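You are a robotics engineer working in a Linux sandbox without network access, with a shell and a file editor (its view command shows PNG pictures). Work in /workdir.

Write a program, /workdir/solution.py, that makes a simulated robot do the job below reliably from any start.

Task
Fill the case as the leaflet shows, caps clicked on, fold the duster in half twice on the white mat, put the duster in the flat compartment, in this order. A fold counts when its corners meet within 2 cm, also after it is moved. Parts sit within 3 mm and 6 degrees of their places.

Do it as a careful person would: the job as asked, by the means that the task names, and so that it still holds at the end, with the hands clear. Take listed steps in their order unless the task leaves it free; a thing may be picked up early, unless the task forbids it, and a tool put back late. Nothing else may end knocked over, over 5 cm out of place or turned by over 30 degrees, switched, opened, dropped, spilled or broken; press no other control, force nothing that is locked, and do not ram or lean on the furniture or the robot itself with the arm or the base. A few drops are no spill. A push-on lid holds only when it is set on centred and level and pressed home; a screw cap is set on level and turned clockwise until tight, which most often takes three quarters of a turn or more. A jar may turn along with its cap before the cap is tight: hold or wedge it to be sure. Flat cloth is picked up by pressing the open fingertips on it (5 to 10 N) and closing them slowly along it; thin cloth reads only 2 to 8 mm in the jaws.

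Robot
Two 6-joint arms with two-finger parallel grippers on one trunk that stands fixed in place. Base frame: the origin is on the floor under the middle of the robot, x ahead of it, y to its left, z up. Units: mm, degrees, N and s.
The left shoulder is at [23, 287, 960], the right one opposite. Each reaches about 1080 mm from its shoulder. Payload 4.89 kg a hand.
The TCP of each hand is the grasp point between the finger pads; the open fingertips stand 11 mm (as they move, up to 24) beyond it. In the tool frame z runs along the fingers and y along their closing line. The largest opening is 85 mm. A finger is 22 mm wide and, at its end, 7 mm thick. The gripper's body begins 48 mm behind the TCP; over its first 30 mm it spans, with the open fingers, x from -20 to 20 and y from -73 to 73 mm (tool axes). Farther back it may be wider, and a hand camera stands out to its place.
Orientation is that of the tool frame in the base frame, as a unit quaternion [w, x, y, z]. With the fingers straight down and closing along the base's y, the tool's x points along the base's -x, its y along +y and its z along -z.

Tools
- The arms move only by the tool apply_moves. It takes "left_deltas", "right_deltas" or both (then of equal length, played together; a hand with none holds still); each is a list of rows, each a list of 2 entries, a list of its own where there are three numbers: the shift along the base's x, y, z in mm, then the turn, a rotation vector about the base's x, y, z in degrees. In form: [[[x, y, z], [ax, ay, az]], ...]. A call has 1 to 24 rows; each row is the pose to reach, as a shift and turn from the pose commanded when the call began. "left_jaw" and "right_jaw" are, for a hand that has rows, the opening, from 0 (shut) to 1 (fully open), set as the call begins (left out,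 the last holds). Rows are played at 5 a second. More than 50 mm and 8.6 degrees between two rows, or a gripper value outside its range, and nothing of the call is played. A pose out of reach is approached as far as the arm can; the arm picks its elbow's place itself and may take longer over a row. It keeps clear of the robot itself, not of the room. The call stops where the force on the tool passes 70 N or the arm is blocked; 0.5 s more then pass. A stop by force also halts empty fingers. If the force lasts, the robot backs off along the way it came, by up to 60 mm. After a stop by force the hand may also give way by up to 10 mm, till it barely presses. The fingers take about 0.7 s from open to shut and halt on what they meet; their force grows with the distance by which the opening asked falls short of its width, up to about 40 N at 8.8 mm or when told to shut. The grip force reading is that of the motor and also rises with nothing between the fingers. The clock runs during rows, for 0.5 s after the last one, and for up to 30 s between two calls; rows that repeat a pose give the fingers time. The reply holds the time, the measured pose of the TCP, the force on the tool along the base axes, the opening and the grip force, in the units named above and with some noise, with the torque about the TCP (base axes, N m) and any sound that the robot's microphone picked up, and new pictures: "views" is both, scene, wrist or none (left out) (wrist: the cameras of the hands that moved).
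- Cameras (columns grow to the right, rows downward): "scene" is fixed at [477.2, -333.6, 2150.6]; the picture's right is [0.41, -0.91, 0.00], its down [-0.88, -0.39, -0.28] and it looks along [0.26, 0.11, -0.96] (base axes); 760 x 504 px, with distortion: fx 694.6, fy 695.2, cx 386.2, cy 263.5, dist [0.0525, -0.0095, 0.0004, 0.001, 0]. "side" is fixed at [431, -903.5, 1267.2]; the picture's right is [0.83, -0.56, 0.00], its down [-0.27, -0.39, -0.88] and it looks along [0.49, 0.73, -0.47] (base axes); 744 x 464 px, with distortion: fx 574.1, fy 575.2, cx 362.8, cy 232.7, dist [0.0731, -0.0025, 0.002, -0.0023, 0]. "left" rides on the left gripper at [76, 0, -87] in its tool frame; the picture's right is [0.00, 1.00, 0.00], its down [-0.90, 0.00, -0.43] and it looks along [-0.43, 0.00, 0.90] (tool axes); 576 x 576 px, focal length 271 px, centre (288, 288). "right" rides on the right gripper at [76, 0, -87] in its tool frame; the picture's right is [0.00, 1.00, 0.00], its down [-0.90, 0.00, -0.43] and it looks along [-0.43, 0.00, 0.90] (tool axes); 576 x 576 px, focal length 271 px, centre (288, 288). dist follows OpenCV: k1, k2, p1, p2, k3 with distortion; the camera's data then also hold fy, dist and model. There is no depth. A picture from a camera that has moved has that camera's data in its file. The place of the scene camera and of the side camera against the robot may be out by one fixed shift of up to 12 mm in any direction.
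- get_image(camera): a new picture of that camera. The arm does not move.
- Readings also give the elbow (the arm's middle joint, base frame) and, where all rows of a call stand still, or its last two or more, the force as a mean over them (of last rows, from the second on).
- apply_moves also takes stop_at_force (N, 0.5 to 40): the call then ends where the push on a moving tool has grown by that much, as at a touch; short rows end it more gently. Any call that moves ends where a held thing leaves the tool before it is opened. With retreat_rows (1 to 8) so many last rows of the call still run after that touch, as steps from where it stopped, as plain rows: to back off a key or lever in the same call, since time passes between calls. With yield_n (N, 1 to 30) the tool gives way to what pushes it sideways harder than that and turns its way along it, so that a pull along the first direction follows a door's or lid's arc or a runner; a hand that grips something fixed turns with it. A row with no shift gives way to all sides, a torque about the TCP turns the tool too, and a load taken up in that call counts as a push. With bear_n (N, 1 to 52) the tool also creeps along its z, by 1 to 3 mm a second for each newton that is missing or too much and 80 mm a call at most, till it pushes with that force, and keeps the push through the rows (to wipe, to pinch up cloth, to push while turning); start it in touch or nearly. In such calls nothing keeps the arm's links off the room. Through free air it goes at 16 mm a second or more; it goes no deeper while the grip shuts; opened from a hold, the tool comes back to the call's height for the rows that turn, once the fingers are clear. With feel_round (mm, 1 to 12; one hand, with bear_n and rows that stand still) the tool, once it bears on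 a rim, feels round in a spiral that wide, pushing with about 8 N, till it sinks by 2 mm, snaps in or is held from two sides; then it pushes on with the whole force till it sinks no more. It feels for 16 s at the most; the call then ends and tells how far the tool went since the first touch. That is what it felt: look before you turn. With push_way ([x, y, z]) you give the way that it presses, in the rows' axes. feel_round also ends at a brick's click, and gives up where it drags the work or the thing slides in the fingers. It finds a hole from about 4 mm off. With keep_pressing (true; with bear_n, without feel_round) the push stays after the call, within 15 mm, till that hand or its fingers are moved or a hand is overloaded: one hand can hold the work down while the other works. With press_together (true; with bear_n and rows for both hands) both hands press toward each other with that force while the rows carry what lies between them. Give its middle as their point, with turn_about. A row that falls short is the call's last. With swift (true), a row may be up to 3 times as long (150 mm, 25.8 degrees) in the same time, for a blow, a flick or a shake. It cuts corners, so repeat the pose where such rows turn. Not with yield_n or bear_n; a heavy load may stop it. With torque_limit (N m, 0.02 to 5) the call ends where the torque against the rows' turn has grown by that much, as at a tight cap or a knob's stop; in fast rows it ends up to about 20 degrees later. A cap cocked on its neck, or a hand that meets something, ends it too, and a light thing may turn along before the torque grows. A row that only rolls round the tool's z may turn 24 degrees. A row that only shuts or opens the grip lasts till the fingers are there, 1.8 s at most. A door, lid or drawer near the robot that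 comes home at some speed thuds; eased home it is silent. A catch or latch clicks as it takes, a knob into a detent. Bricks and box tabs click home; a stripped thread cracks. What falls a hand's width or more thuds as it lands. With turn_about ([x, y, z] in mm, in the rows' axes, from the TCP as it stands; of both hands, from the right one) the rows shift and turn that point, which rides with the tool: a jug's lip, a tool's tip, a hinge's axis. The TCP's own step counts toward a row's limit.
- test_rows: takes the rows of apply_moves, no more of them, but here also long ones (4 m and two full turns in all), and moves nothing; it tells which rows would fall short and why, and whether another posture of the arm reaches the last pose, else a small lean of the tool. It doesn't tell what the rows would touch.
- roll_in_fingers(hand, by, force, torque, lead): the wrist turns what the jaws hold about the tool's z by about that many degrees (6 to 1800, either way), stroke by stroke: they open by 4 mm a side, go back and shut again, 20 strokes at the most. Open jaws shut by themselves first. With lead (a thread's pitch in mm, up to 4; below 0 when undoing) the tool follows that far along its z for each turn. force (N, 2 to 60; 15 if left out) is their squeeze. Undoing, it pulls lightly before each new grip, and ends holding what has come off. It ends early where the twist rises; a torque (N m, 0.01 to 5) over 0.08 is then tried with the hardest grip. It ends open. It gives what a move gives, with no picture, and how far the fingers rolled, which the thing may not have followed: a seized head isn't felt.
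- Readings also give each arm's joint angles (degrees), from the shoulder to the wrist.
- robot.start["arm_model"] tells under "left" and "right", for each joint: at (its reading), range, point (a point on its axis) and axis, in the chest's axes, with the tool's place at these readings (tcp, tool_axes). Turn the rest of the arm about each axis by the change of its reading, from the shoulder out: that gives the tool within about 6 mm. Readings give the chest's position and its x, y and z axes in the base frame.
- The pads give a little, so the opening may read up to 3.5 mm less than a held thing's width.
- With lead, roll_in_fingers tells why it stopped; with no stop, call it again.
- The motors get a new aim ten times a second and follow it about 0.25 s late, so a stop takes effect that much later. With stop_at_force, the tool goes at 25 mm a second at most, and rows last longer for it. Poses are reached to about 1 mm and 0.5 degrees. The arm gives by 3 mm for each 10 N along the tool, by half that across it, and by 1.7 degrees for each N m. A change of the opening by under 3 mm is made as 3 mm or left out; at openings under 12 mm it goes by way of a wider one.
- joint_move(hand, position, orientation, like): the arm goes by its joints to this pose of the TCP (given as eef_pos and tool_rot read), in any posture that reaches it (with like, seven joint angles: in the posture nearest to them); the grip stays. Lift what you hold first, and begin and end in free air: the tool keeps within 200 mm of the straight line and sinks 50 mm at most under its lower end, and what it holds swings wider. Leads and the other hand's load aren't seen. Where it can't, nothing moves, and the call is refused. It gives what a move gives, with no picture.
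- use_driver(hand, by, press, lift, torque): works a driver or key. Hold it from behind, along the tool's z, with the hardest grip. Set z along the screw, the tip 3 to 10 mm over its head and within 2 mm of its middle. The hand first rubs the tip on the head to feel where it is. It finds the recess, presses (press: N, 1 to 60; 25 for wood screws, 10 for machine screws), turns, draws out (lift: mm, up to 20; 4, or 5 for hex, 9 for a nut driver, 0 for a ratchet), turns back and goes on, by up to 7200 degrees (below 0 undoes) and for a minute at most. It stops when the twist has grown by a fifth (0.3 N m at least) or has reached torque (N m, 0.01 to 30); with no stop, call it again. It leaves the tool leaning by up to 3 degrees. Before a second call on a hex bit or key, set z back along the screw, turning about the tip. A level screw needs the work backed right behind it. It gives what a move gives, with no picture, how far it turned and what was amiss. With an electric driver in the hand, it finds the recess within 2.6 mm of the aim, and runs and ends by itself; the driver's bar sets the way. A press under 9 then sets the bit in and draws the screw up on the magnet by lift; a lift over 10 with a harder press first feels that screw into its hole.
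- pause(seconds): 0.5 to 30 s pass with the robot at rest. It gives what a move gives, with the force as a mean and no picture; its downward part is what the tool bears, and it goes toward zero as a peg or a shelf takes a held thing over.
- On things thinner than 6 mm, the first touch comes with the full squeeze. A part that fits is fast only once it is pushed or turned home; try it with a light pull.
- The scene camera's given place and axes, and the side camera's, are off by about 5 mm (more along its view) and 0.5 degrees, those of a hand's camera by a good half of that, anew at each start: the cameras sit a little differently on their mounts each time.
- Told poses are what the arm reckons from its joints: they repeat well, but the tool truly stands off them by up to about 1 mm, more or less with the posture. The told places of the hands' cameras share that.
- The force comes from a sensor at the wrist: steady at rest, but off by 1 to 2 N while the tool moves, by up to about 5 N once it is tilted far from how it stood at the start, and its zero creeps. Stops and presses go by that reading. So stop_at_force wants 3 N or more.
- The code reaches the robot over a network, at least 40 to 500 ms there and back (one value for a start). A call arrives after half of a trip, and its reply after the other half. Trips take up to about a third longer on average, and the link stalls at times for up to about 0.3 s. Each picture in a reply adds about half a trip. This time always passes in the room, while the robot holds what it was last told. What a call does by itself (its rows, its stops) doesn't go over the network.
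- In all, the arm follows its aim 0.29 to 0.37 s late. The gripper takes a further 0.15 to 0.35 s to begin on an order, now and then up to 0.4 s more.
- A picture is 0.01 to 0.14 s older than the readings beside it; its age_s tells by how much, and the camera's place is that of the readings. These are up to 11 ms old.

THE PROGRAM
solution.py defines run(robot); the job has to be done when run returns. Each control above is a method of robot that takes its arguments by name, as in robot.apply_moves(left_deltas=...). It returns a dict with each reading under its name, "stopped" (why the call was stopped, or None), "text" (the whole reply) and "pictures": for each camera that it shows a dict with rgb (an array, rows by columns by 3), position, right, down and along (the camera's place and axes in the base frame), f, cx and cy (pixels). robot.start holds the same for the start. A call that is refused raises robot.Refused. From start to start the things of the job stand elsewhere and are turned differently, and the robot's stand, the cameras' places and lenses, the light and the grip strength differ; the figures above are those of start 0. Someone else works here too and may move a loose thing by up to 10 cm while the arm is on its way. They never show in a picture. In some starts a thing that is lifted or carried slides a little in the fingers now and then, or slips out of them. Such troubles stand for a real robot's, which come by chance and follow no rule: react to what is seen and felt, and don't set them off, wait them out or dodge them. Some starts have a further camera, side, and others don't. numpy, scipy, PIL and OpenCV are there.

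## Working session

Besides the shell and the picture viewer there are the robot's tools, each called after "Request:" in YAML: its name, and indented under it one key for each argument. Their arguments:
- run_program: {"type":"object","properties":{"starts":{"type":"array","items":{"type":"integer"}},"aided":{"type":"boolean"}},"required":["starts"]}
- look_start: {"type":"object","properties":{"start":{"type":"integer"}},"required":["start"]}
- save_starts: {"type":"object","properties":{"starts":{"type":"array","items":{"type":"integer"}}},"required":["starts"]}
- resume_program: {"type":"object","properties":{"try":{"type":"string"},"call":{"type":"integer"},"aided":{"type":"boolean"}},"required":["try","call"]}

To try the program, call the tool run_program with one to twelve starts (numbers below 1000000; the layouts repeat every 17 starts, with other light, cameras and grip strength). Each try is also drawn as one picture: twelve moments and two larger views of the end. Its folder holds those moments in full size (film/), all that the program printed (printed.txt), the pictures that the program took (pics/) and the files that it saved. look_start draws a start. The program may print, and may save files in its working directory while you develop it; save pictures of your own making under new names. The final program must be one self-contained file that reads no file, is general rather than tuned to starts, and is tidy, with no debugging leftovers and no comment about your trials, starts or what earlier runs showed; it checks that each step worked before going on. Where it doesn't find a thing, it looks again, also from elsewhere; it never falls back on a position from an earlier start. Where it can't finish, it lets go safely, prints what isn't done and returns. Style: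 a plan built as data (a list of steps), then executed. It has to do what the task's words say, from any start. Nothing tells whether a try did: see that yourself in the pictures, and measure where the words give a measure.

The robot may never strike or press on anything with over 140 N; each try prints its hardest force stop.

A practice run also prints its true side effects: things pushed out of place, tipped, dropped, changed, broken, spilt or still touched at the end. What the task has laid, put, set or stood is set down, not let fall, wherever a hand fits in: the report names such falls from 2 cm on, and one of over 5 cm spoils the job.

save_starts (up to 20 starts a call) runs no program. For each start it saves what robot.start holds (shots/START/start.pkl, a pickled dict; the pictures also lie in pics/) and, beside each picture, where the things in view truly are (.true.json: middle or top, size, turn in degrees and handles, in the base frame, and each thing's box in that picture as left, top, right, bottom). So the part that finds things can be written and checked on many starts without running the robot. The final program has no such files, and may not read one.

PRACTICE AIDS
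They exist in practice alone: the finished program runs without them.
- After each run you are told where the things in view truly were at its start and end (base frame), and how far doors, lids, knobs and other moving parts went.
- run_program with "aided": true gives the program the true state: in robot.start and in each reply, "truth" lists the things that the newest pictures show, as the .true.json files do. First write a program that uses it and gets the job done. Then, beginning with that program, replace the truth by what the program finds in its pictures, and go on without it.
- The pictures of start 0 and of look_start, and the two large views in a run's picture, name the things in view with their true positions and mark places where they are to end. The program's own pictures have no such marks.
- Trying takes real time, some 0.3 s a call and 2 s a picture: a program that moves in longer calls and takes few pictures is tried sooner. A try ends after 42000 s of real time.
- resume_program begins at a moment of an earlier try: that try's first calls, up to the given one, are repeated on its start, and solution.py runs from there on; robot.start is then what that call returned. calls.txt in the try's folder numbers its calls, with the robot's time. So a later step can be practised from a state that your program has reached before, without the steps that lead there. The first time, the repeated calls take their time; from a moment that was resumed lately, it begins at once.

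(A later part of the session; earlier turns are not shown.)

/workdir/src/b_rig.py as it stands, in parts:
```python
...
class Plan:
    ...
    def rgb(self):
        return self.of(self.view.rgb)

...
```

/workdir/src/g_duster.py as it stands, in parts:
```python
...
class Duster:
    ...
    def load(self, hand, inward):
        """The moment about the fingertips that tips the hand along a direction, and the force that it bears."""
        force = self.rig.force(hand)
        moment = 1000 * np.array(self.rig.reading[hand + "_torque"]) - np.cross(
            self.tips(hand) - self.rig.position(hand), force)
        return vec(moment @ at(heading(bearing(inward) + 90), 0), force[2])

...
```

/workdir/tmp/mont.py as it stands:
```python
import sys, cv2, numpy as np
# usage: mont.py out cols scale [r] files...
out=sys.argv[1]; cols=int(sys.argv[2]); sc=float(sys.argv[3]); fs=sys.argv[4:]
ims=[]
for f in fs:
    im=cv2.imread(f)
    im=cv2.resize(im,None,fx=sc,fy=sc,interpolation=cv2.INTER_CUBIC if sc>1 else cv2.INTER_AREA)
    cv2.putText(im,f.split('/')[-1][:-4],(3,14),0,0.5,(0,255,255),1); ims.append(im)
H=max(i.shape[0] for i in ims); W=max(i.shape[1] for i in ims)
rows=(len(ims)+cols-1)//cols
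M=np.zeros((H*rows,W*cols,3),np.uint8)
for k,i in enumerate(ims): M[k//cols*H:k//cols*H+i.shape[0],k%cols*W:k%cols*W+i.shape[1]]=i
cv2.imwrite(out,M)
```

View /workdir/tmp/h0.png

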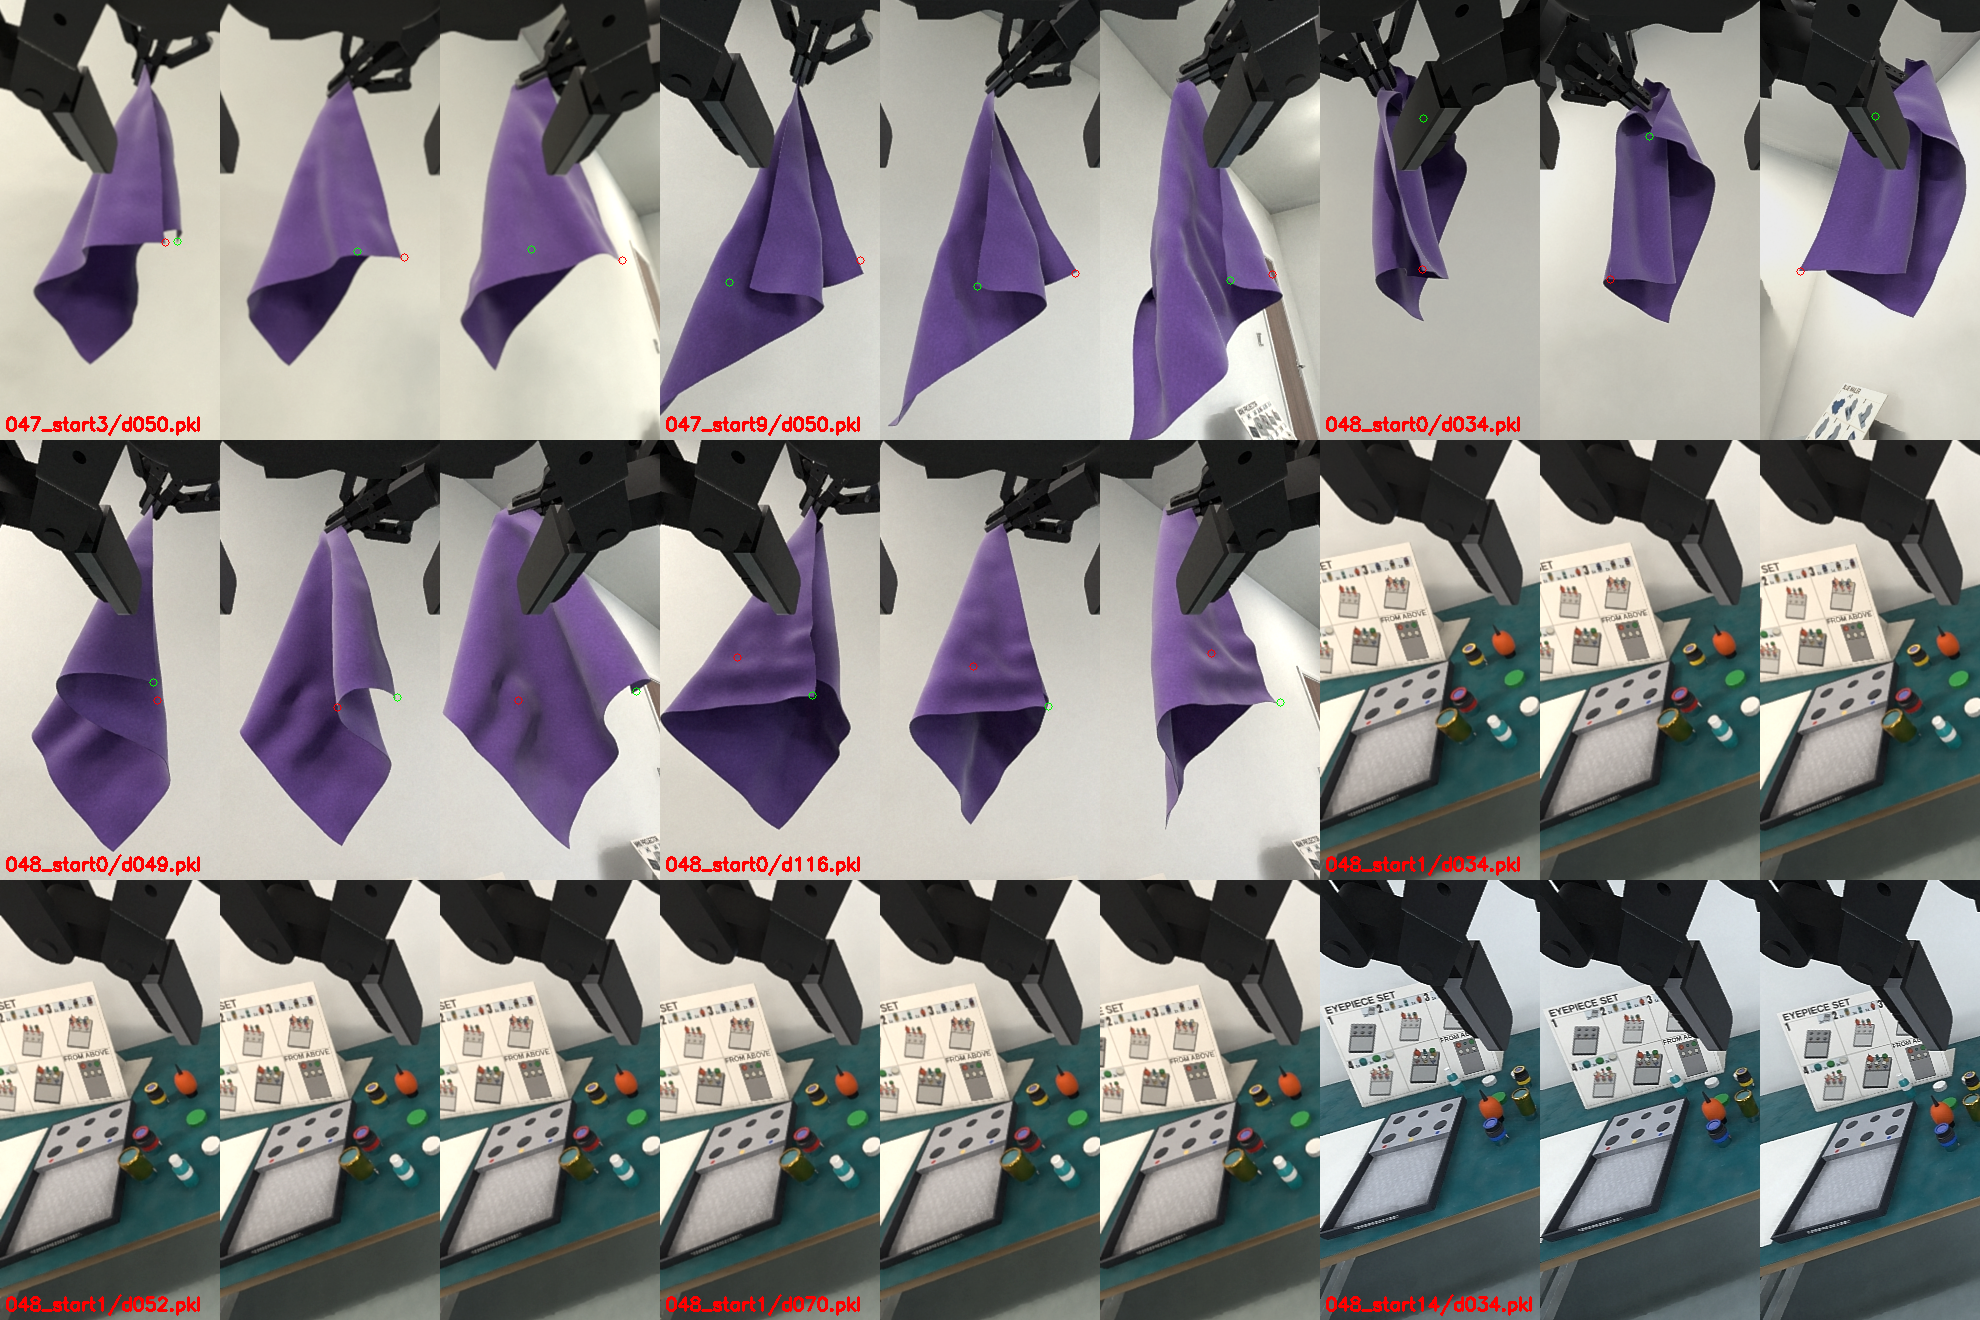

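View /workdir/tmp/h3.png

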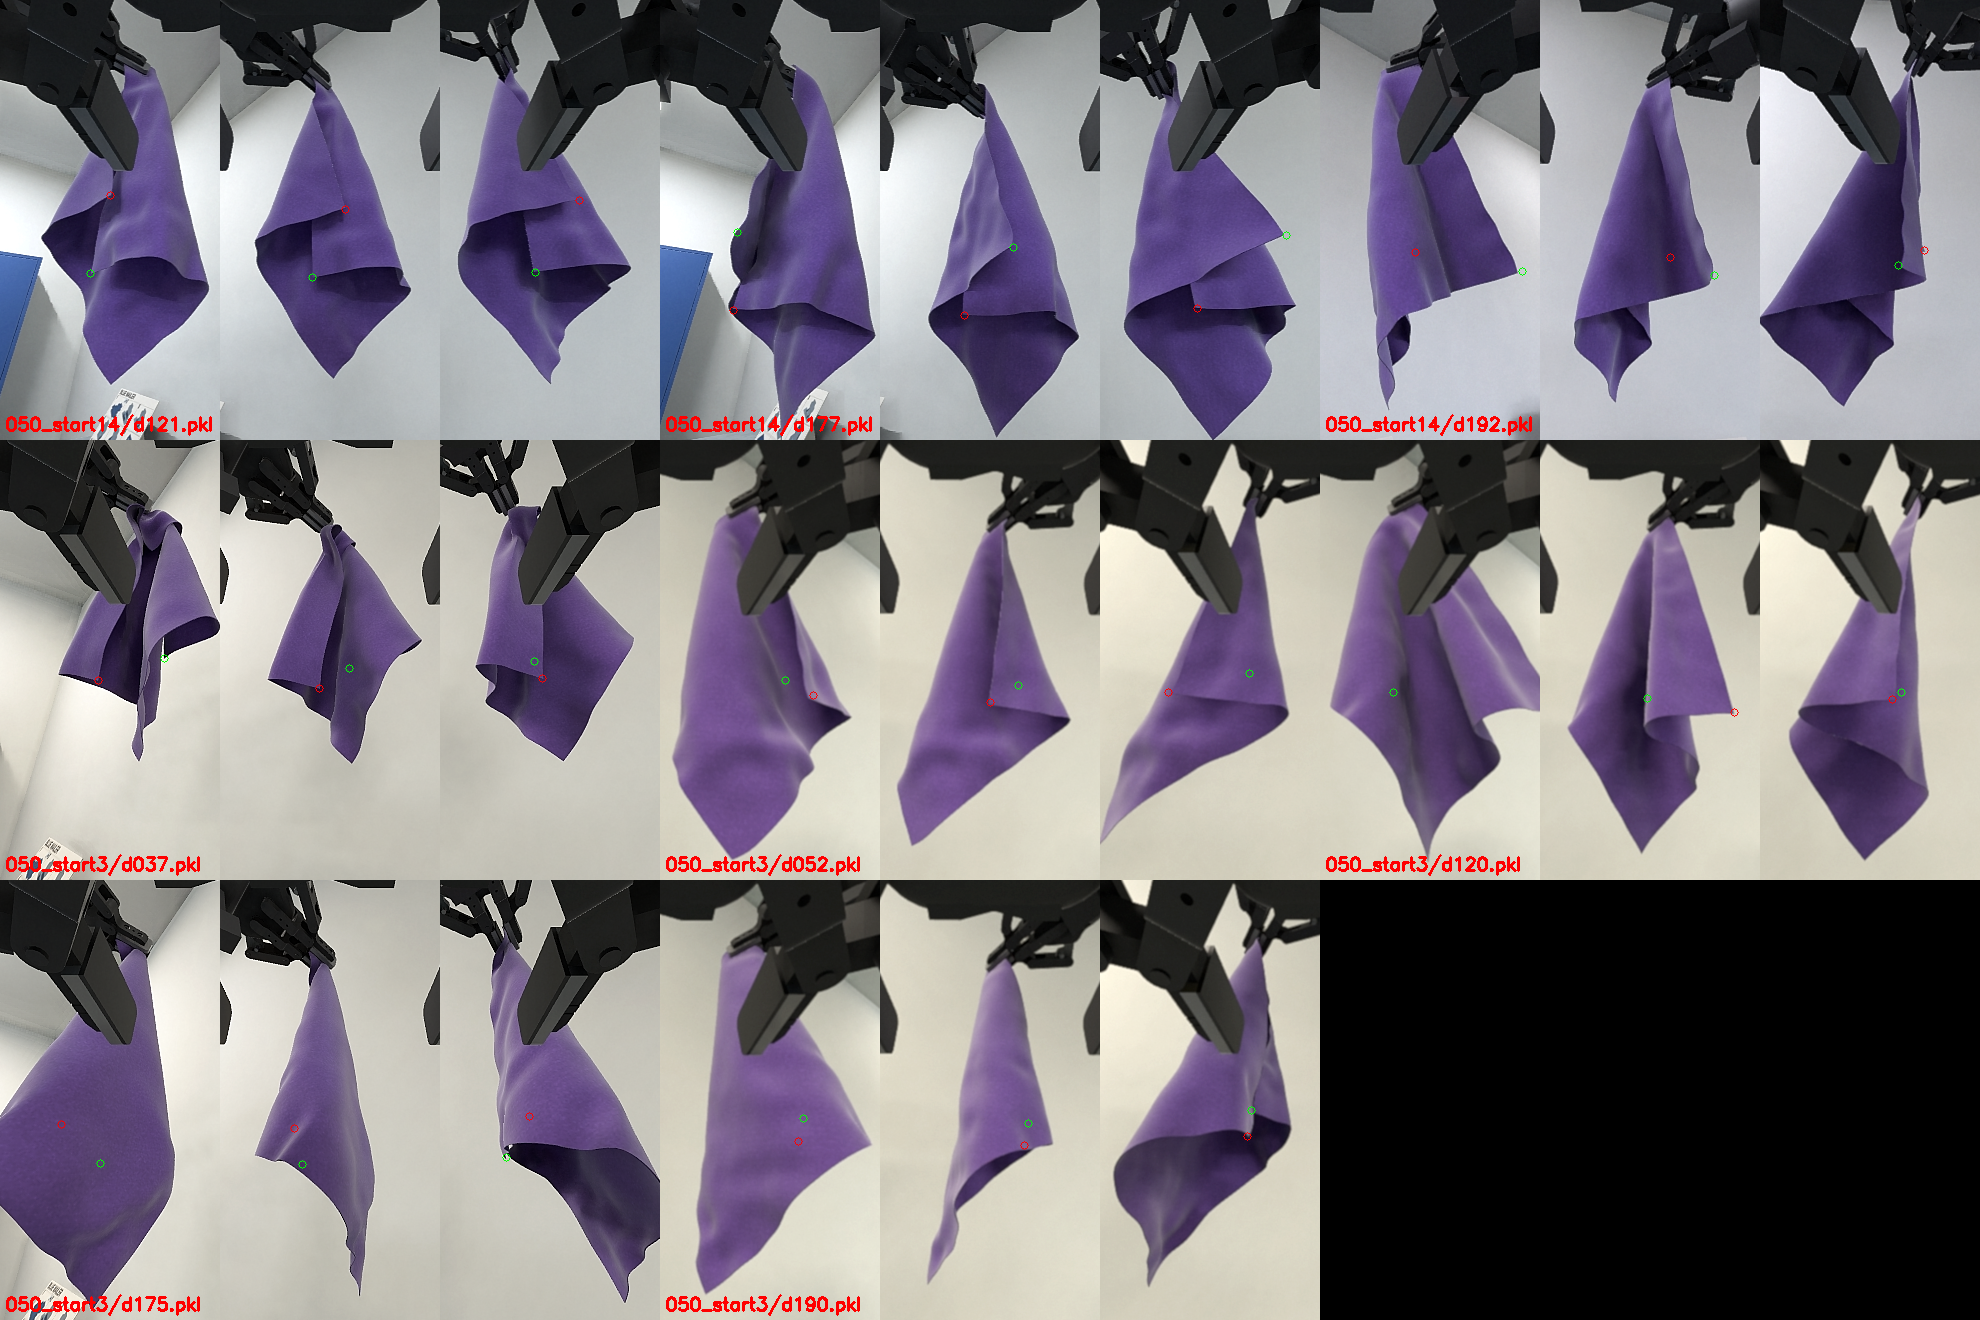

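```bash
cd /workdir; for r in 050_start14 050_start3; do echo == $r; grep -A1 -B1 -E "stroke|lay_triangle/carry|OUTLINE" runs/$r/log.txt | grep -E "^#.*(stroke|carry|look)|OUTLINE" | sed -e 's/ r=[0-9]*//' -e 's/  */ /g' | cut -c1-190 | awk 'NR<=(ENVIRON["X"]?ENVIRON["X"]:200)' > tmp/l_$r.txt; done; grep -E "^#(5[6-9]|6[0-9]|7[0-5]) |OUTLINE o0[67]" runs/050_start14/log.txt | sed -e 's/ r=[0-9]*//' -e 's/  */ /g' | cut -c1-200; echo; grep -E "^#(6[0-9]|7[0-9]|8[0-9]|19[6-9]|20[0-9]|21[0-5]) |OUTLINE o(0[678]|2)" runs/050_start3/log.txt | sed -e 's/ r=[0-9]*//' -e 's/  */ /g' | cut -c1-200 | grep -v "look "
```

```text
== 050_start14
== 050_start3
#56 t=115 lay_triangle/carry l[810.9 515.8 783.9] F[0 0 1] g1.5/37 r[805.9 190.9 782.9] F[1 0 0] g1.5/36 [[628,337,746],[805,176,789],[658,365,761],[811,527,784]] 0.46 z796 
#57 t=117 unroll/let_go l[810.8 515.9 783.9] F[0 0 1] g29.5/0 r[805.7 191.1 782.1] F[1 0 0] g30.5/0 [[625,335,743],[818,171,771],[655,370,744],[807,516,780]] 0.51 z781 
#58 t=119 unroll/let_go l[811. 515.9 843.7] F[0 0 0] g29.5/0 r[806.3 190. 842.1] F[0 0 0] g30.5/0 [[625,335,743],[824,171,768],[655,370,744],[804,541,741]] 0.53 z778 
#59 t=122 unroll/look l[820.9 436.8 981.4] F[1 1 1] g84.8/0 r[ 563.2 -225.6 979.5] F[ 0 -1 0] g84.8/0 [[625,335,743],[824,171,768],[655,370,744],[804,541,741]] 0.53 z778 
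#60 t=125 unroll/look l[ 831.1 349.3 1082.5] F[0 0 0] g84.8/0 r[ 299.8 -679.4 1080.1] F[0 0 0] g84.8/0 [[625,335,743],[824,171,768],[655,370,744],[804,541,741]] 0.53 z778 
#61 t=125 unroll/look get_image [[625,335,743],[824,171,768],[655,370,744],[804,541,741]] 0.53 z778 
OUTLINE o061 cover 0.518 whole True ear 176 
#62 t=128 unroll/stroke l[698.1 354.8 796.6] F[-1 0 2] g0.0/24 [[625,335,743],[824,171,768],[655,370,744],[804,541,741]] 0.53 z778 
#63 t=129 unroll/stroke l[697.7 354.2 770.4] F[1 0 1] g0.0/24 [[625,335,743],[824,171,768],[655,370,744],[804,541,741]] 0.53 z778 
#64 t=131 stroke/bear l[697.7 354.1 767.6] F[1 0 1] g0.0/24 [[625,335,743],[824,171,768],[655,370,744],[804,541,741]] 0.53 z778 
#65 t=134 stroke/bear l[889.4 368.4 767.5] F[-2 0 6] g0.0/24 [[625,335,743],[777,211,743],[847,384,748],[803,542,741]] 0.77 z776 
#66 t=136 unroll/stroke l[889.2 368.6 836.1] F[0 0 0] g0.0/24 [[625,335,743],[777,211,743],[845,385,743],[803,542,741]] 0.77 z773 
#67 t=138 unroll/look l[ 831.1 349.3 1082.2] F[1 0 0] g85.2/0 r[ 300.1 -680.3 1079.2] F[0 0 0] g84.8/0 [[625,335,743],[777,211,743],[845,385,743],[803,542,741]] 0.77 z773 
#68 t=138 unroll/look get_image [[625,335,743],[777,211,743],[845,385,743],[803,542,741]] 0.77 z773 
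OUTLINE o068 cover 0.778 whole True ear 56 
#69 t=140 unroll/stroke l[896.2 409.1 796.4] F[0 1 2] g0.0/29 [[625,335,743],[777,211,743],[845,385,743],[803,542,741]] 0.77 z773 
#70 t=142 unroll/stroke l[895.6 409.1 769.9] F[ 1 -1 1] g0.0/29 [[625,335,743],[777,211,743],[843,385,743],[803,542,741]] 0.77 z772 
#71 t=143 stroke/bear l[895.7 409.4 767.3] F[-1 0 6] g0.0/29 [[625,335,743],[777,211,743],[843,386,743],[803,542,741]] 0.77 z772 
#72 t=144 stroke/bear l[914.4 405.7 767.4] F[-3 1 6] g0.0/29 [[625,335,743],[777,211,743],[858,393,745],[803,542,741]] 0.79 z770 
#73 t=146 unroll/stroke l[914.9 405.1 834.8] F[1 0 0] g0.0/28 [[625,335,743],[777,211,743],[858,395,743],[803,542,741]] 0.79 z770 
#74 t=148 unroll/look l[ 831.6 349.4 1082.8] F[0 0 0] g85.2/0 r[ 299.8 -679.4 1080.1] F[0 0 0] g84.8/0 [[625,335,743],[777,211,743],[858,395,743],[803,542,741]] 0.79 z770 
#75 t=148 unroll/look get_image [[625,335,743],[777,211,743],[858,395,743],[803,542,741]] 0.79 z770 
OUTLINE o075 cover 0.792 whole True ear 47 

#60 t=130 unroll/let_go l[459.9 264.4 783.4] F[-1 0 0] g30.4/0 r[459.7 -55.6 783.4] F[0 0 0] g29.5/0 [[289,109,743],[469,-71,780],[334,122,743],[465,292,777]] 0.52 z795 
#61 t=131 unroll/let_go l[459.9 264.6 843.5] F[0 0 0] g30.4/0 r[459.7 -55.6 843.9] F[0 0 0] g29.5/0 [[289,109,743],[493,-77,747],[334,122,743],[494,295,741]] 0.56 z772 
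OUTLINE o063 cover 0.552 whole True ear 182 
#64 t=138 unroll/stroke l[362. 122.5 796.6] F[0 0 1] g0.0/25 [[289,109,743],[493,-77,747],[334,122,743],[494,295,741]] 0.56 z772 
#65 t=140 unroll/stroke l[362.3 122.9 770.1] F[0 0 0] g0.0/25 [[289,109,743],[493,-77,747],[334,122,743],[494,295,741]] 0.56 z772 
#66 t=141 stroke/bear l[361.9 122.5 767.4] F[-1 1 5] g0.0/26 [[289,109,743],[493,-77,747],[334,122,743],[494,295,741]] 0.56 z772 
#67 t=145 stroke/bear l[567.7 114.3 766.7] F[-4 0 9] g0.0/26 [[289,109,743],[490,-81,743],[483,140,743],[492,297,741]] 0.81 z775 
#68 t=147 unroll/stroke l[567.8 114.4 835.9] F[0 0 0] g0.0/26 [[289,109,743],[490,-81,743],[482,140,743],[492,297,741]] 0.82 z772 
OUTLINE o070 cover 0.822 whole True ear 103 
#71 t=152 unroll/stroke l[507. 143.2 796.3] F[0 1 0] g0.0/31 [[289,109,743],[490,-81,743],[482,140,743],[492,297,741]] 0.82 z772 
#72 t=154 unroll/stroke l[506.7 142.5 769.9] F[0 0 0] g0.0/32 [[289,109,743],[490,-81,743],[482,140,743],[492,297,741]] 0.82 z772 
#73 t=155 stroke/bear l[506.9 142.3 767.2] F[-1 0 3] g0.0/31 [[289,109,743],[490,-81,743],[482,140,743],[492,297,741]] 0.82 z772 
#74 t=157 stroke/bear l[586. 128.3 767.1] F[-2 0 3] g0.0/31 [[289,109,743],[490,-81,743],[558,128,743],[492,297,741]] 0.89 z772 
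#75 t=159 unroll/stroke l[585.4 128.1 836.5] F[0 0 0] g0.0/32 [[289,109,743],[490,-81,743],[556,126,743],[492,297,741]] 0.89 z769 
OUTLINE o077 cover 0.903 whole True ear 64 
#78 t=164 unroll/stroke l[578.7 134.3 796.1] F[0 0 1] g0.0/28 [[289,109,743],[490,-81,743],[556,126,743],[492,297,741]] 0.89 z769 
#79 t=166 unroll/stroke l[576.9 134. 770.5] F[0 0 1] g0.0/28 [[289,109,743],[490,-81,743],[556,126,743],[492,297,741]] 0.89 z769 
#80 t=167 stroke/bear l[577.8 133.3 767.5] F[0 0 1] g0.0/28 [[289,109,743],[490,-81,743],[556,127,743],[492,297,741]] 0.89 z770 
#81 t=168 stroke/bear l[597.5 129.9 767.2] F[-2 1 5] g0.0/28 [[289,109,743],[490,-81,743],[575,123,743],[492,297,741]] 0.90 z771 
#82 t=170 unroll/stroke l[597.1 130.2 835.3] F[0 0 0] g0.0/28 [[289,109,743],[490,-81,743],[573,123,747],[492,297,741]] 0.91 z767 
OUTLINE o084 cover 0.918 whole True ear 55 
#85 t=175 unroll/stroke l[591.8 115.2 796.4] F[0 0 0] g0.0/30 [[289,109,743],[490,-81,743],[573,122,746],[492,297,741]] 0.91 z767 
#86 t=177 unroll/stroke l[592.4 113.9 769.9] F[0 0 1] g0.0/30 [[289,109,743],[490,-81,743],[573,126,744],[492,297,741]] 0.91 z765 
#87 t=178 stroke/bear l[592.4 114.9 767.4] F[0 1 3] g0.0/29 [[289,109,743],[489,-81,743],[572,123,743],[492,297,741]] 0.90 z768 
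#88 t=180 stroke/bear l[611.7 113.4 767.3] F[-2 0 4] g0.0/30 [[290,109,743],[490,-81,743],[592,122,743],[492,297,741]] 0.92 z766 
#89 t=181 unroll/stroke l[612.3 113.9 836.1] F[0 0 0] g0.0/30 [[290,109,743],[491,-81,743],[587,134,757],[492,297,741]] 0.92 z768 
#196 t=406 lay_triangle/carry l[279.8 273.1 968.5] F[-1 -1 -1] g1.6/39 r[279.5 -64.4 969.5] F[0 1 1] g1.6/39 [[244,112,764],[280,-81,961],[269,120,828],[279,303,957]] 0.19 z992 stops so far: 1, the ha
#197 t=409 lay_triangle/carry l[459.6 267.6 783.9] F[-1 0 -1] g1.6/39 r[459.9 -58.2 783.3] F[0 0 0] g1.6/39 [[285,115,743],[461,-76,779],[350,124,743],[459,300,779]] 0.47 z804 stops so far: 1, the har
#198 t=411 unroll/let_go l[459.7 267.8 783.8] F[-1 0 0] g29.5/0 r[459.9 -58.1 783.3] F[0 0 0] g30.4/0 [[284,115,743],[472,-78,759],[350,124,743],[475,299,760]] 0.50 z787 stops so far: 1, the hardest a
#199 t=412 unroll/let_go l[459.8 267.9 844.3] F[ 0 0 -1] g29.5/0 r[459.9 -58. 843.5] F[0 0 0] g30.4/0 [[284,115,743],[472,-78,759],[350,124,743],[488,297,751]] 0.51 z776 stops so far: 1, the hardest a
OUTLINE o201 cover 0.505 whole True ear 192 
#202 t=420 unroll/stroke l[338.1 129.1 796.4] F[0 0 0] g0.0/31 [[284,115,743],[472,-78,759],[350,124,743],[488,297,751]] 0.51 z776 stops so far: 1, the hardest at 86 N
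#203 t=422 unroll/stroke l[338.4 128.8 770.3] F[-1 0 1] g0.0/32 [[284,115,743],[473,-78,758],[349,120,743],[487,296,753]] 0.50 z776 stops so far: 1, the hardest at 86 N
#204 t=423 stroke/bear l[337.6 129.6 768.3] F[0 0 0] g0.0/31 [[284,115,743],[472,-78,760],[349,122,743],[487,296,753]] 0.50 z776 stops so far: 1, the hardest at 86 N
#205 t=427 stroke/bear l[561.8 112.5 766.9] F[-2 0 5] g0.0/31 [[285,115,743],[479,-81,743],[499,87,743],[489,300,741]] 0.83 z772 stops so far: 1, the hardest at 86 N
#206 t=428 unroll/stroke l[561.9 112.4 836.2] F[-1 0 0] g0.0/32 [[285,115,743],[479,-81,743],[497,87,743],[489,300,741]] 0.83 z770 stops so far: 1, the hardest at 86 N
OUTLINE o208 cover 0.840 whole True ear 97 
#209 t=434 unroll/stroke l[508.6 87.8 795.6] F[0 0 0] g0.0/30 [[285,115,743],[479,-81,743],[497,87,743],[489,300,741]] 0.83 z770 stops so far: 1, the hardest at 86 N
#210 t=435 unroll/stroke l[508.9 87.5 770.1] F[-1 0 0] g0.0/30 [[285,115,743],[479,-81,743],[496,85,743],[489,300,741]] 0.83 z770 stops so far: 1, the hardest at 86 N
#211 t=437 stroke/bear l[508.9 87.6 767.3] F[0 0 3] g0.0/30 [[285,115,743],[479,-81,743],[496,85,743],[489,300,741]] 0.83 z770 stops so far: 1, the hardest at 86 N
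#212 t=439 stroke/bear l[580.8 95. 767.1] F[-2 0 2] g0.0/30 [[285,115,743],[479,-81,743],[567,92,743],[489,300,741]] 0.89 z774 stops so far: 1, the hardest at 86 N
#213 t=440 unroll/stroke l[580.7 95.4 836. ] F[-1 0 0] g0.0/31 [[285,115,743],[479,-81,743],[660,106,744],[489,300,741]] 0.95 z751 stops so far: 1, the hardest at 86 N
OUTLINE o215 cover 0.946 whole True ear 17 
```

```bash
cd /workdir; python3 tmp/mont.py tmp/m.png 4 0.8 $(ls runs/050_start3/o*.png | grep -E "o(064|071|078|085|131|201|208|215)") runs/050_start14/o061.png runs/050_start14/o068.png runs/050_start14/o133.png runs/050_start14/o204.png; ls runs/050_start3/o*.png | tr '\n' ' '; cat exp/x_air.py; cat tmp/fake_air.py
```

```text
runs/050_start3/o022.png runs/050_start3/o037.png runs/050_start3/o052.png runs/050_start3/o063.png runs/050_start3/o070.png runs/050_start3/o077.png runs/050_start3/o084.png runs/050_start3/o105.png runs/050_start3/o120.png runs/050_start3/o131.png runs/050_start3/o138.png runs/050_start3/o145.png runs/050_start3/o152.png runs/050_start3/o175.png runs/050_start3/o190.png runs/050_start3/o201.png runs/050_start3/o208.png runs/050_start3/o215.png 
class FD:
    def __init__(s,views,top): s.hold=top-UP*LEN.pop(0)+vec(10,-10,0); s.bearing=BEAR.pop(0)
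def run(robot):
    global Dangle,LEN,BEAR
    rig,b,d=cloth_setup(robot); DEV['cloth']=0
    Dangle=FD; LEN=[230,345]; BEAR=[-60,60]
    Duster.holds=lambda s,h:True; Rig.view=lambda s,c:None
    c=Rig.call; Rig.call=lambda s,k,**a: None if k=='pause' else c(s,k,**a)
    rig.travel(PARKED,LEVEL+100)
    d.carry({LEFT:[(at(d.mat,FLOOR+330),tool(0))]})
    d.carry({LEFT: [(d.hanger() - UP * 60, d.aloft(LEFT, 22, -10))], RIGHT: [READY]})
    d.hang_by_diagonal()
    cc=d.carry; n=[0]
    def once(*a,**k):
        n[0]+=1
        return cc(*a,**k) if n[0]==1 else False
    d.carry=once; d.lay_triangle()
    d.carry=cc
import sys; sys.path.insert(0,'/workdir/tmp')
from fake import *
import cv2, traceback
os.makedirs('/tmp/fk',exist_ok=True); os.chdir('/tmp/fk'); os.system('rm -f /tmp/fk/*')
G={}; exec(compile(open('/workdir/solution.py').read(),'solution.py','exec'),G); globals().update({k:v for k,v in G.items() if k[0]!='_'})
ST={}
class PP(Plan):
    def __init__(s,view,target,half,z):
        s.scale=1.0; s.origin=target[:2]-half; s.view=view; s.seen=np.ones((680,680),bool); im=np.full((680,680,3),200,np.uint8)
        cv2.fillPoly(im,[s.cell(ST['mat']+np.array(ST['shapes'].pop(0))).astype(np.int32)],(110,60,150)); s._rgb=im.astype(np.float32)
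    rgb=property(lambda s:s._rgb)
G['Plan']=PP
class DD:
    def __init__(s,views,top): s.hold=top-UP*ST['len'].pop(0)+vec(10,-10,0); s.bearing=ST['bear']
G['Dangle']=DD
class F2(Fake):
    def apply_moves(s,**a):
        fr=[f.name for f in traceback.extract_stack()[:-1] if f.name not in('move','go','shift','stay','travel','view','run','follow','_c','wrapped','carry','call')][-1]
        rows={}
        for h in HANDS:
            if h+'_deltas' not in a: continue
            p0=np.array(s.r[h+'_eef_pos']); q=s.r[h+'_tool_rot']; r0=Ro.from_quat([*q[1:],q[0]]); arm=ST['rig'].arms[h]; last=arm.twist(p0,r0)
            for d,t in a[h+'_deltas']:
                p=p0+d; r=Ro.from_rotvec(t,degrees=True)*r0; tw=arm.twist(p,r); n=at(heading(arm.plane(p,r)[0]+90),0); z=r.apply(UP)
                w=p-z*242; end=w-100*unit(np.cross(z,n))
                m=ST['m'].setdefault((fr,h[0]),[999,0,0,0,9999,99,0]); m[0]=min(m[0],arm.slack(p,r)); m[1]=max(m[1],abs(tw)); m[2]=max(m[2],abs(tw-last)); m[3]=max(m[3],np.degrees(np.arcsin(abs(z@n)))); m[4]=min(m[4],end[2],w[2]); last=tw; m[6]=max(m[6],arm.bend(p,r)); m[5]=min(m[5],ST['b'].clearance(p,r,20,p[:2]+(200,0)))
        return Fake.apply_moves(s,**a)
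for k in map(int,sys.argv[1:]):
  ST['m']={}
  for bear,l0 in ((-80,200),(0,290),(60,250),(-40,200)):
    ST.update(bear=bear,len=[l0,350,350,350],shapes=[[(-40,-100),(30,-110),(40,100),(-30,110)],[(20,-135),(20,245),(-170,55)],[(20,-135),(120,-35),(120,145),(20,245),(-170,55)],[(20,-135),(210,55),(20,245),(-170,55)]])
    R=F2(k); rig,b,d=cloth_setup(R); ST['rig']=rig; ST['b']=b; ST['mat']=d.mat; rig.travel(PARKED,990); t0=rig.reading['t']
    d.spread(); t1=rig.reading['t']; ST['shapes']+=[(b.case.place(q)-d.mat) for q in ([(-150,71),(-15,71),(-15,340),(-150,340)],[(-150,205),(-15,205),(-15,340),(-150,340)],[(-130,-65),(5,-65),(5,65),(-130,65)])]; d.halve(); d.quarter(); d.stow()
  print('start',k,d.mat,d.hanger().round(),'time %.0f'%(rig.reading['t']-t0),' '.join('%s.%s%s'%(f,h,np.round(m).astype(int).tolist()) for (f,h),m in ST['m'].items() if os.environ.get('ALL') or m[0]<10 or m[1]>172 or m[2]>15 or m[3]>68 or m[5]<10 or m[4]<900 or m[6]>271).replace(', ',','))
```

```bash
cd /workdir; cat > tmp/edge.py <<'E'
import pickle,numpy as np,cv2,sys
ims=[];es=[]
for f in sys.argv[1:]:
    d=pickle.load(open('/workdir/runs/'+f+'.pkl','rb')); rgb=d['rgb'].astype(np.float32); C=d['true']
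    c=((C[:,:2].mean(0)-d['origin'])).astype(int); c=np.clip(c,220,460)
    g=np.log(rgb.sum(2)+10); g1=cv2.GaussianBlur(g,(0,0),1.2); e=np.hypot(cv2.Sobel(g1,-1,1,0),cv2.Sobel(g1,-1,0,1))/8
    cut=lambda im: np.ascontiguousarray(im[c[1]-220:c[1]+220,c[0]-220:c[0]+220].transpose(1,0,2)[::-1,::-1])
    ims.append(cut(np.clip(rgb[:,:,::-1]*(330/np.percentile(rgb,97)),0,255).astype(np.uint8)))
    es.append(cut(np.repeat(np.clip(e*255/0.02,0,255).astype(np.uint8)[...,None],3,2)))
n=4
rows=[]
for k in range(0,len(ims),n): rows+=[np.hstack(ims[k:k+n]),np.hstack(es[k:k+n])]
cv2.imwrite('/workdir/tmp/m.png',np.vstack(rows))
E
python3 tmp/edge.py 050_start3/o063 050_start3/o070 050_start3/o201 050_start3/o208 050_start14/o061 050_start14/o068 050_start14/o133 050_start14/o204
```

```text
(no output)
```

View /workdir/tmp/m.png

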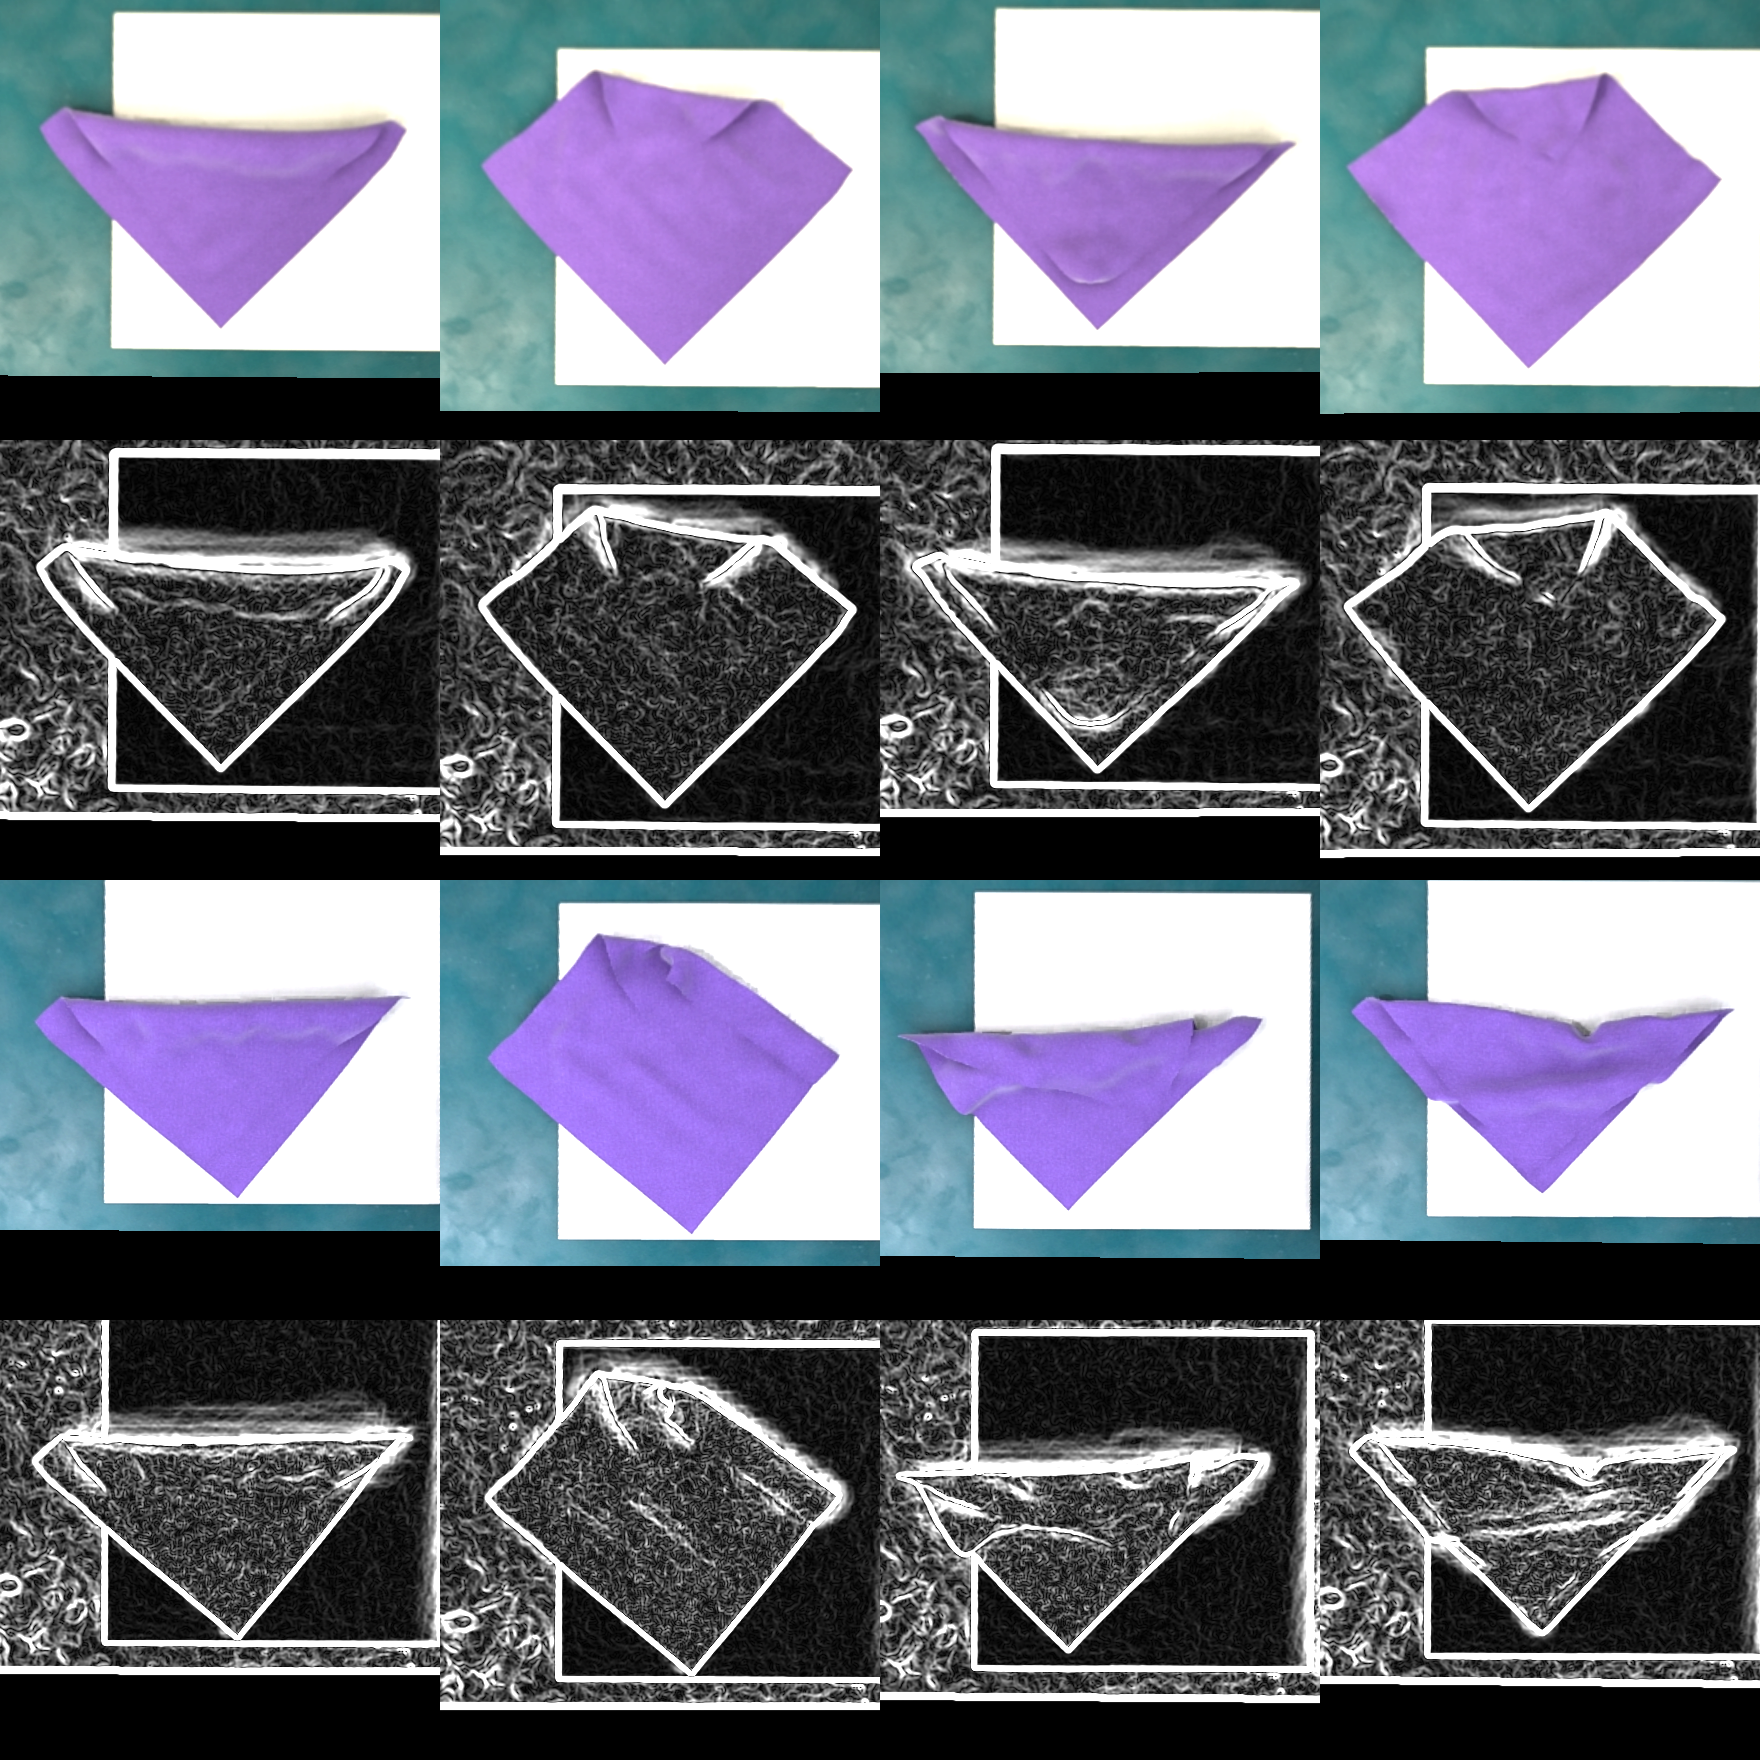

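```bash
cd /workdir; grep -E "^#(2[4-9]|3[0-9]|4[0-9]|5[0-2]) |DANGLE o0[345]|>> " runs/050_start1/log.txt | sed -e 's/ r=[0-9]*//' -e 's/  */ /g' -e 's/\[\[.*\]\]//' | cut -c1-330 | head -44; cat tmp/fake.py | head -50
```

```text
 >> fit_mount (array([ 1.22, -2.04, -3.33, 0.2 , 0.4 , 0.06]), array([679.2, -9.6, 2.4]), 0.4, [3, 3, 3, 3])
 >> fit_mount (array([ 0.68, -0.02, 12.46, 0.08, -0.14, -0.08]), array([690.7, 300.9, -0. ]), 0.42, [69, 54, 72])
 >> misfit 208.9
#24 t=42 spread/pluck l[598.9 351.7 791.8] F[ 0 -1 1] g56.4/0  0.20 z795 
#25 t=44 spread/pluck l[598.9 351.7 791.8] F[ 0 -1 1] g2.3/39  0.19 z797 
#26 t=47 pluck/carry l[ 598.5 351.9 1096. ] F[ 0 -1 0] g2.3/39  0.12 z1099 
#27 t=51 pluck/carry l[ 624.5 242.3 1467.7] F[ 2 -1 0] g2.3/39 r[ 635. -401.2 1123.7] F[ 0 -1 0] g85.1/0  0.14 z1481 
 >> pluck (True, 'L2.3/39')
#28 t=55 hang_by_diagonal/inspect r[ 651.6 55.4 1267.2] F[-5 -8 -2] g85.1/0  0.14 z1481 
#29 t=61 hang_by_diagonal/inspect pause  0.14 z1481 
#30 t=61 hang_by_diagonal/inspect get_image  0.14 z1481 
#31 t=63 hang_by_diagonal/inspect r[ 520.4 122.2 1268.1] F[-4 -8 -3] g85.1/0  0.14 z1480 
#32 t=63 hang_by_diagonal/inspect get_image  0.14 z1481 
#33 t=65 hang_by_diagonal/inspect r[ 464.8 258.2 1267.8] F[-3 -9 -4] g85.1/0  0.13 z1481 
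#34 t=65 hang_by_diagonal/inspect get_image  0.14 z1481 
DANGLE o034 len 151 end [ 8. 2. -151.] hold [17. 10. 16.] bearing -45 widths [37. 33. 36.] true 2 [-1. 15. 3.]
#35 t=68 hang_by_diagonal/catch r[ 648.2 180.8 1298. ] F[-5 -8 -2] g70.0/0  0.14 z1481 
#36 t=70 hang_by_diagonal/catch r[ 670.9 242.9 1322.2] F[-5 -8 -3] g70.3/0  0.14 z1480 
#37 t=76 hang_by_diagonal/catch r[ 670.6 242.4 1321.7] F[-5 -8 -2] g24.1/0  0.14 z1480 
#38 t=82 hang_by_diagonal/catch r[ 670.6 242.5 1321.7] F[-5 -8 -2] g2.3/10  0.13 z1480 
 >> catch (True, 'R2.3/10', [18.0, -1.0, 9.0])
#39 t=86 wheel/carry l[ 608.8 304.7 1465. ] F[2 0 1] g2.3/39 r[ 648.6 163.9 1464.5] F[-4 -8 -3] g2.3/9  0.17 z1485 
#40 t=91 wheel/carry l[ 628.8 241.6 1391. ] F[ 4 -1 2] g2.3/39 r[ 633.6 228.1 1507. ] F[-4 -9 -5] g2.3/9  0.07 z1531 right hand out of reach, approached as far as the arm can: row 17 (row 17: joint 3 at its end (1 is at the shoulder); short by 3.0 mm and 5.0 degrees)
#41 t=93 spread/hang_by_diagonal l[ 628.8 241.7 1391. ] F[ 4 -1 2] g59.7/0  0.10 z1530 
#42 t=94 spread/hang_by_diagonal l[ 612.3 243.7 1388.9] F[ 5 -3 -1] g59.7/1  0.10 z1529 left hand out of reach, approached as far as the arm can: row 1 (row 1: the arm would meet the other arm; short by 19.0 mm and 0.0 degrees)
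#43 t=96 hang_by_diagonal/inspect l[ 555.2 397.5 1291.2] F[ 3 -1 0] g85.1/0  0.11 z1532 
#44 t=102 hang_by_diagonal/inspect pause  0.11 z1532 
#45 t=102 hang_by_diagonal/inspect get_image  0.11 z1532 
#46 t=104 hang_by_diagonal/inspect l[ 478.9 272.6 1289.8] F[3 0 1] g85.1/0  0.11 z1532 
#47 t=104 hang_by_diagonal/inspect get_image  0.11 z1532 
#48 t=106 hang_by_diagonal/inspect l[ 484.2 236.9 1290.2] F[3 0 1] g85.1/0  0.11 z1532 left hand out of reach, approached as far as the arm can: row 2 (row 2: the arm would meet the other arm; short by 37.0 mm and 3.0 degrees)
#49 t=106 hang_by_diagonal/inspect get_image  0.11 z1532 
DANGLE o049 len 320 end [ 35. 38. -316.] hold [ -3. -17. 16.] bearing 55 widths [56. 45. 44.] true 0 [-3. 6. -4.]
#50 t=108 hang_by_diagonal/catch l[ 484.3 237. 1290.2] F[3 0 1] g70.3/0  0.11 z1532 left hand out of reach, approached as far as the arm can: row 1 (row 1: the arm would meet the other arm; short by 21.0 mm and 8.0 degrees)
#51 t=109 hang_by_diagonal/catch l[ 484.3 237. 1290.2] F[3 0 1] g70.3/0  0.11 z1532 left hand out of reach, approached as far as the arm can: row 1 (row 1: the arm would meet the other arm; short by 22.0 mm and 5.0 degrees)
#52 t=111 hang_by_diagonal/catch l[ 484.2 237. 1290.1] F[3 0 1] g25.1/0  0.11 z1532 
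 >> catch (False, 'L0.0/28', [9.0, 16.0, 145.0])
 >> catch (False, 'L0.0/31', [9.0, 17.0, 146.0])
 >> catch (False, 'L0.0/31', [9.0, 15.0, 144.0])
 >> catch (False, 'L0.0/31', [8.0, 15.0, 146.0])
 >> catch (False, 'L0.0/32', [8.0, 15.0, 145.0])
 >> misfit 159.3
 >> pluck (True, 'L1.7/39')
 >> catch (True, 'R1.7/38', [44.0, 8.0, 4.0])
# kinematic stand-in for the robot: checks row limits and catches crashes before a real try
import pickle, json, sys, os, numpy as np
from scipy.spatial.transform import Rotation as Ro
class Fake:
    class Refused(Exception): pass
    def __init__(s,i):
        s.start=pickle.load(open(f'/workdir/shots/{i}/start.pkl','rb')); s.r=dict(s.start)
        s.start['truth']=json.load(open(f'/workdir/shots/{i}/pics/000_scene.true.json'))['things']
    def apply_moves(s,**a):
        r=dict(s.r); r['text']=''; r['stopped']=None
        for h in('left','right'):
            if h+'_deltas' not in a: continue
            D=np.array(a[h+'_deltas']); assert len(D)<=24
            Z=np.concatenate([np.zeros((1,2,3)),D]); k=3 if a.get('swift') else 1
            assert np.linalg.norm(np.diff(Z[:,0],axis=0),axis=1).max()<=50*k
            R=Ro.from_rotvec(Z[:,1],degrees=True); assert np.degrees((R[1:]*R[:-1].inv()).magnitude()).max()<=8.6*k
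            r[h+'_eef_pos']=(np.array(r[h+'_eef_pos'])+D[-1,0]).round(1); q=r[h+'_tool_rot']; q=(R[-1]*Ro.from_quat([*q[1:],q[0]])).as_quat(); r[h+'_tool_rot']=[q[3],*q[:3]]
            if h+'_jaw' in a: r[h+'_finger_gap']=max(1.6,85*a[h+'_jaw'])
            r['t']+=len(D)/5/(1+('left_deltas' in a and 'right_deltas' in a))
        r['t']+=.8; s.r=r; return r
    def get_image(s,camera):
        r=dict(s.r); r['pictures']={camera:s.start['pictures']['scene']}; return r
    def pause(s,seconds): return s.r
if __name__=='__main__':
    os.makedirs('/tmp/fk',exist_ok=True); os.chdir('/tmp/fk'); os.system('rm -f /tmp/fk/*')
    G={}; exec(compile(open('/workdir/solution.py').read(),'solution.py','exec'),G)
    for i in sys.argv[1:]: G['run'](Fake(int(i)))
```

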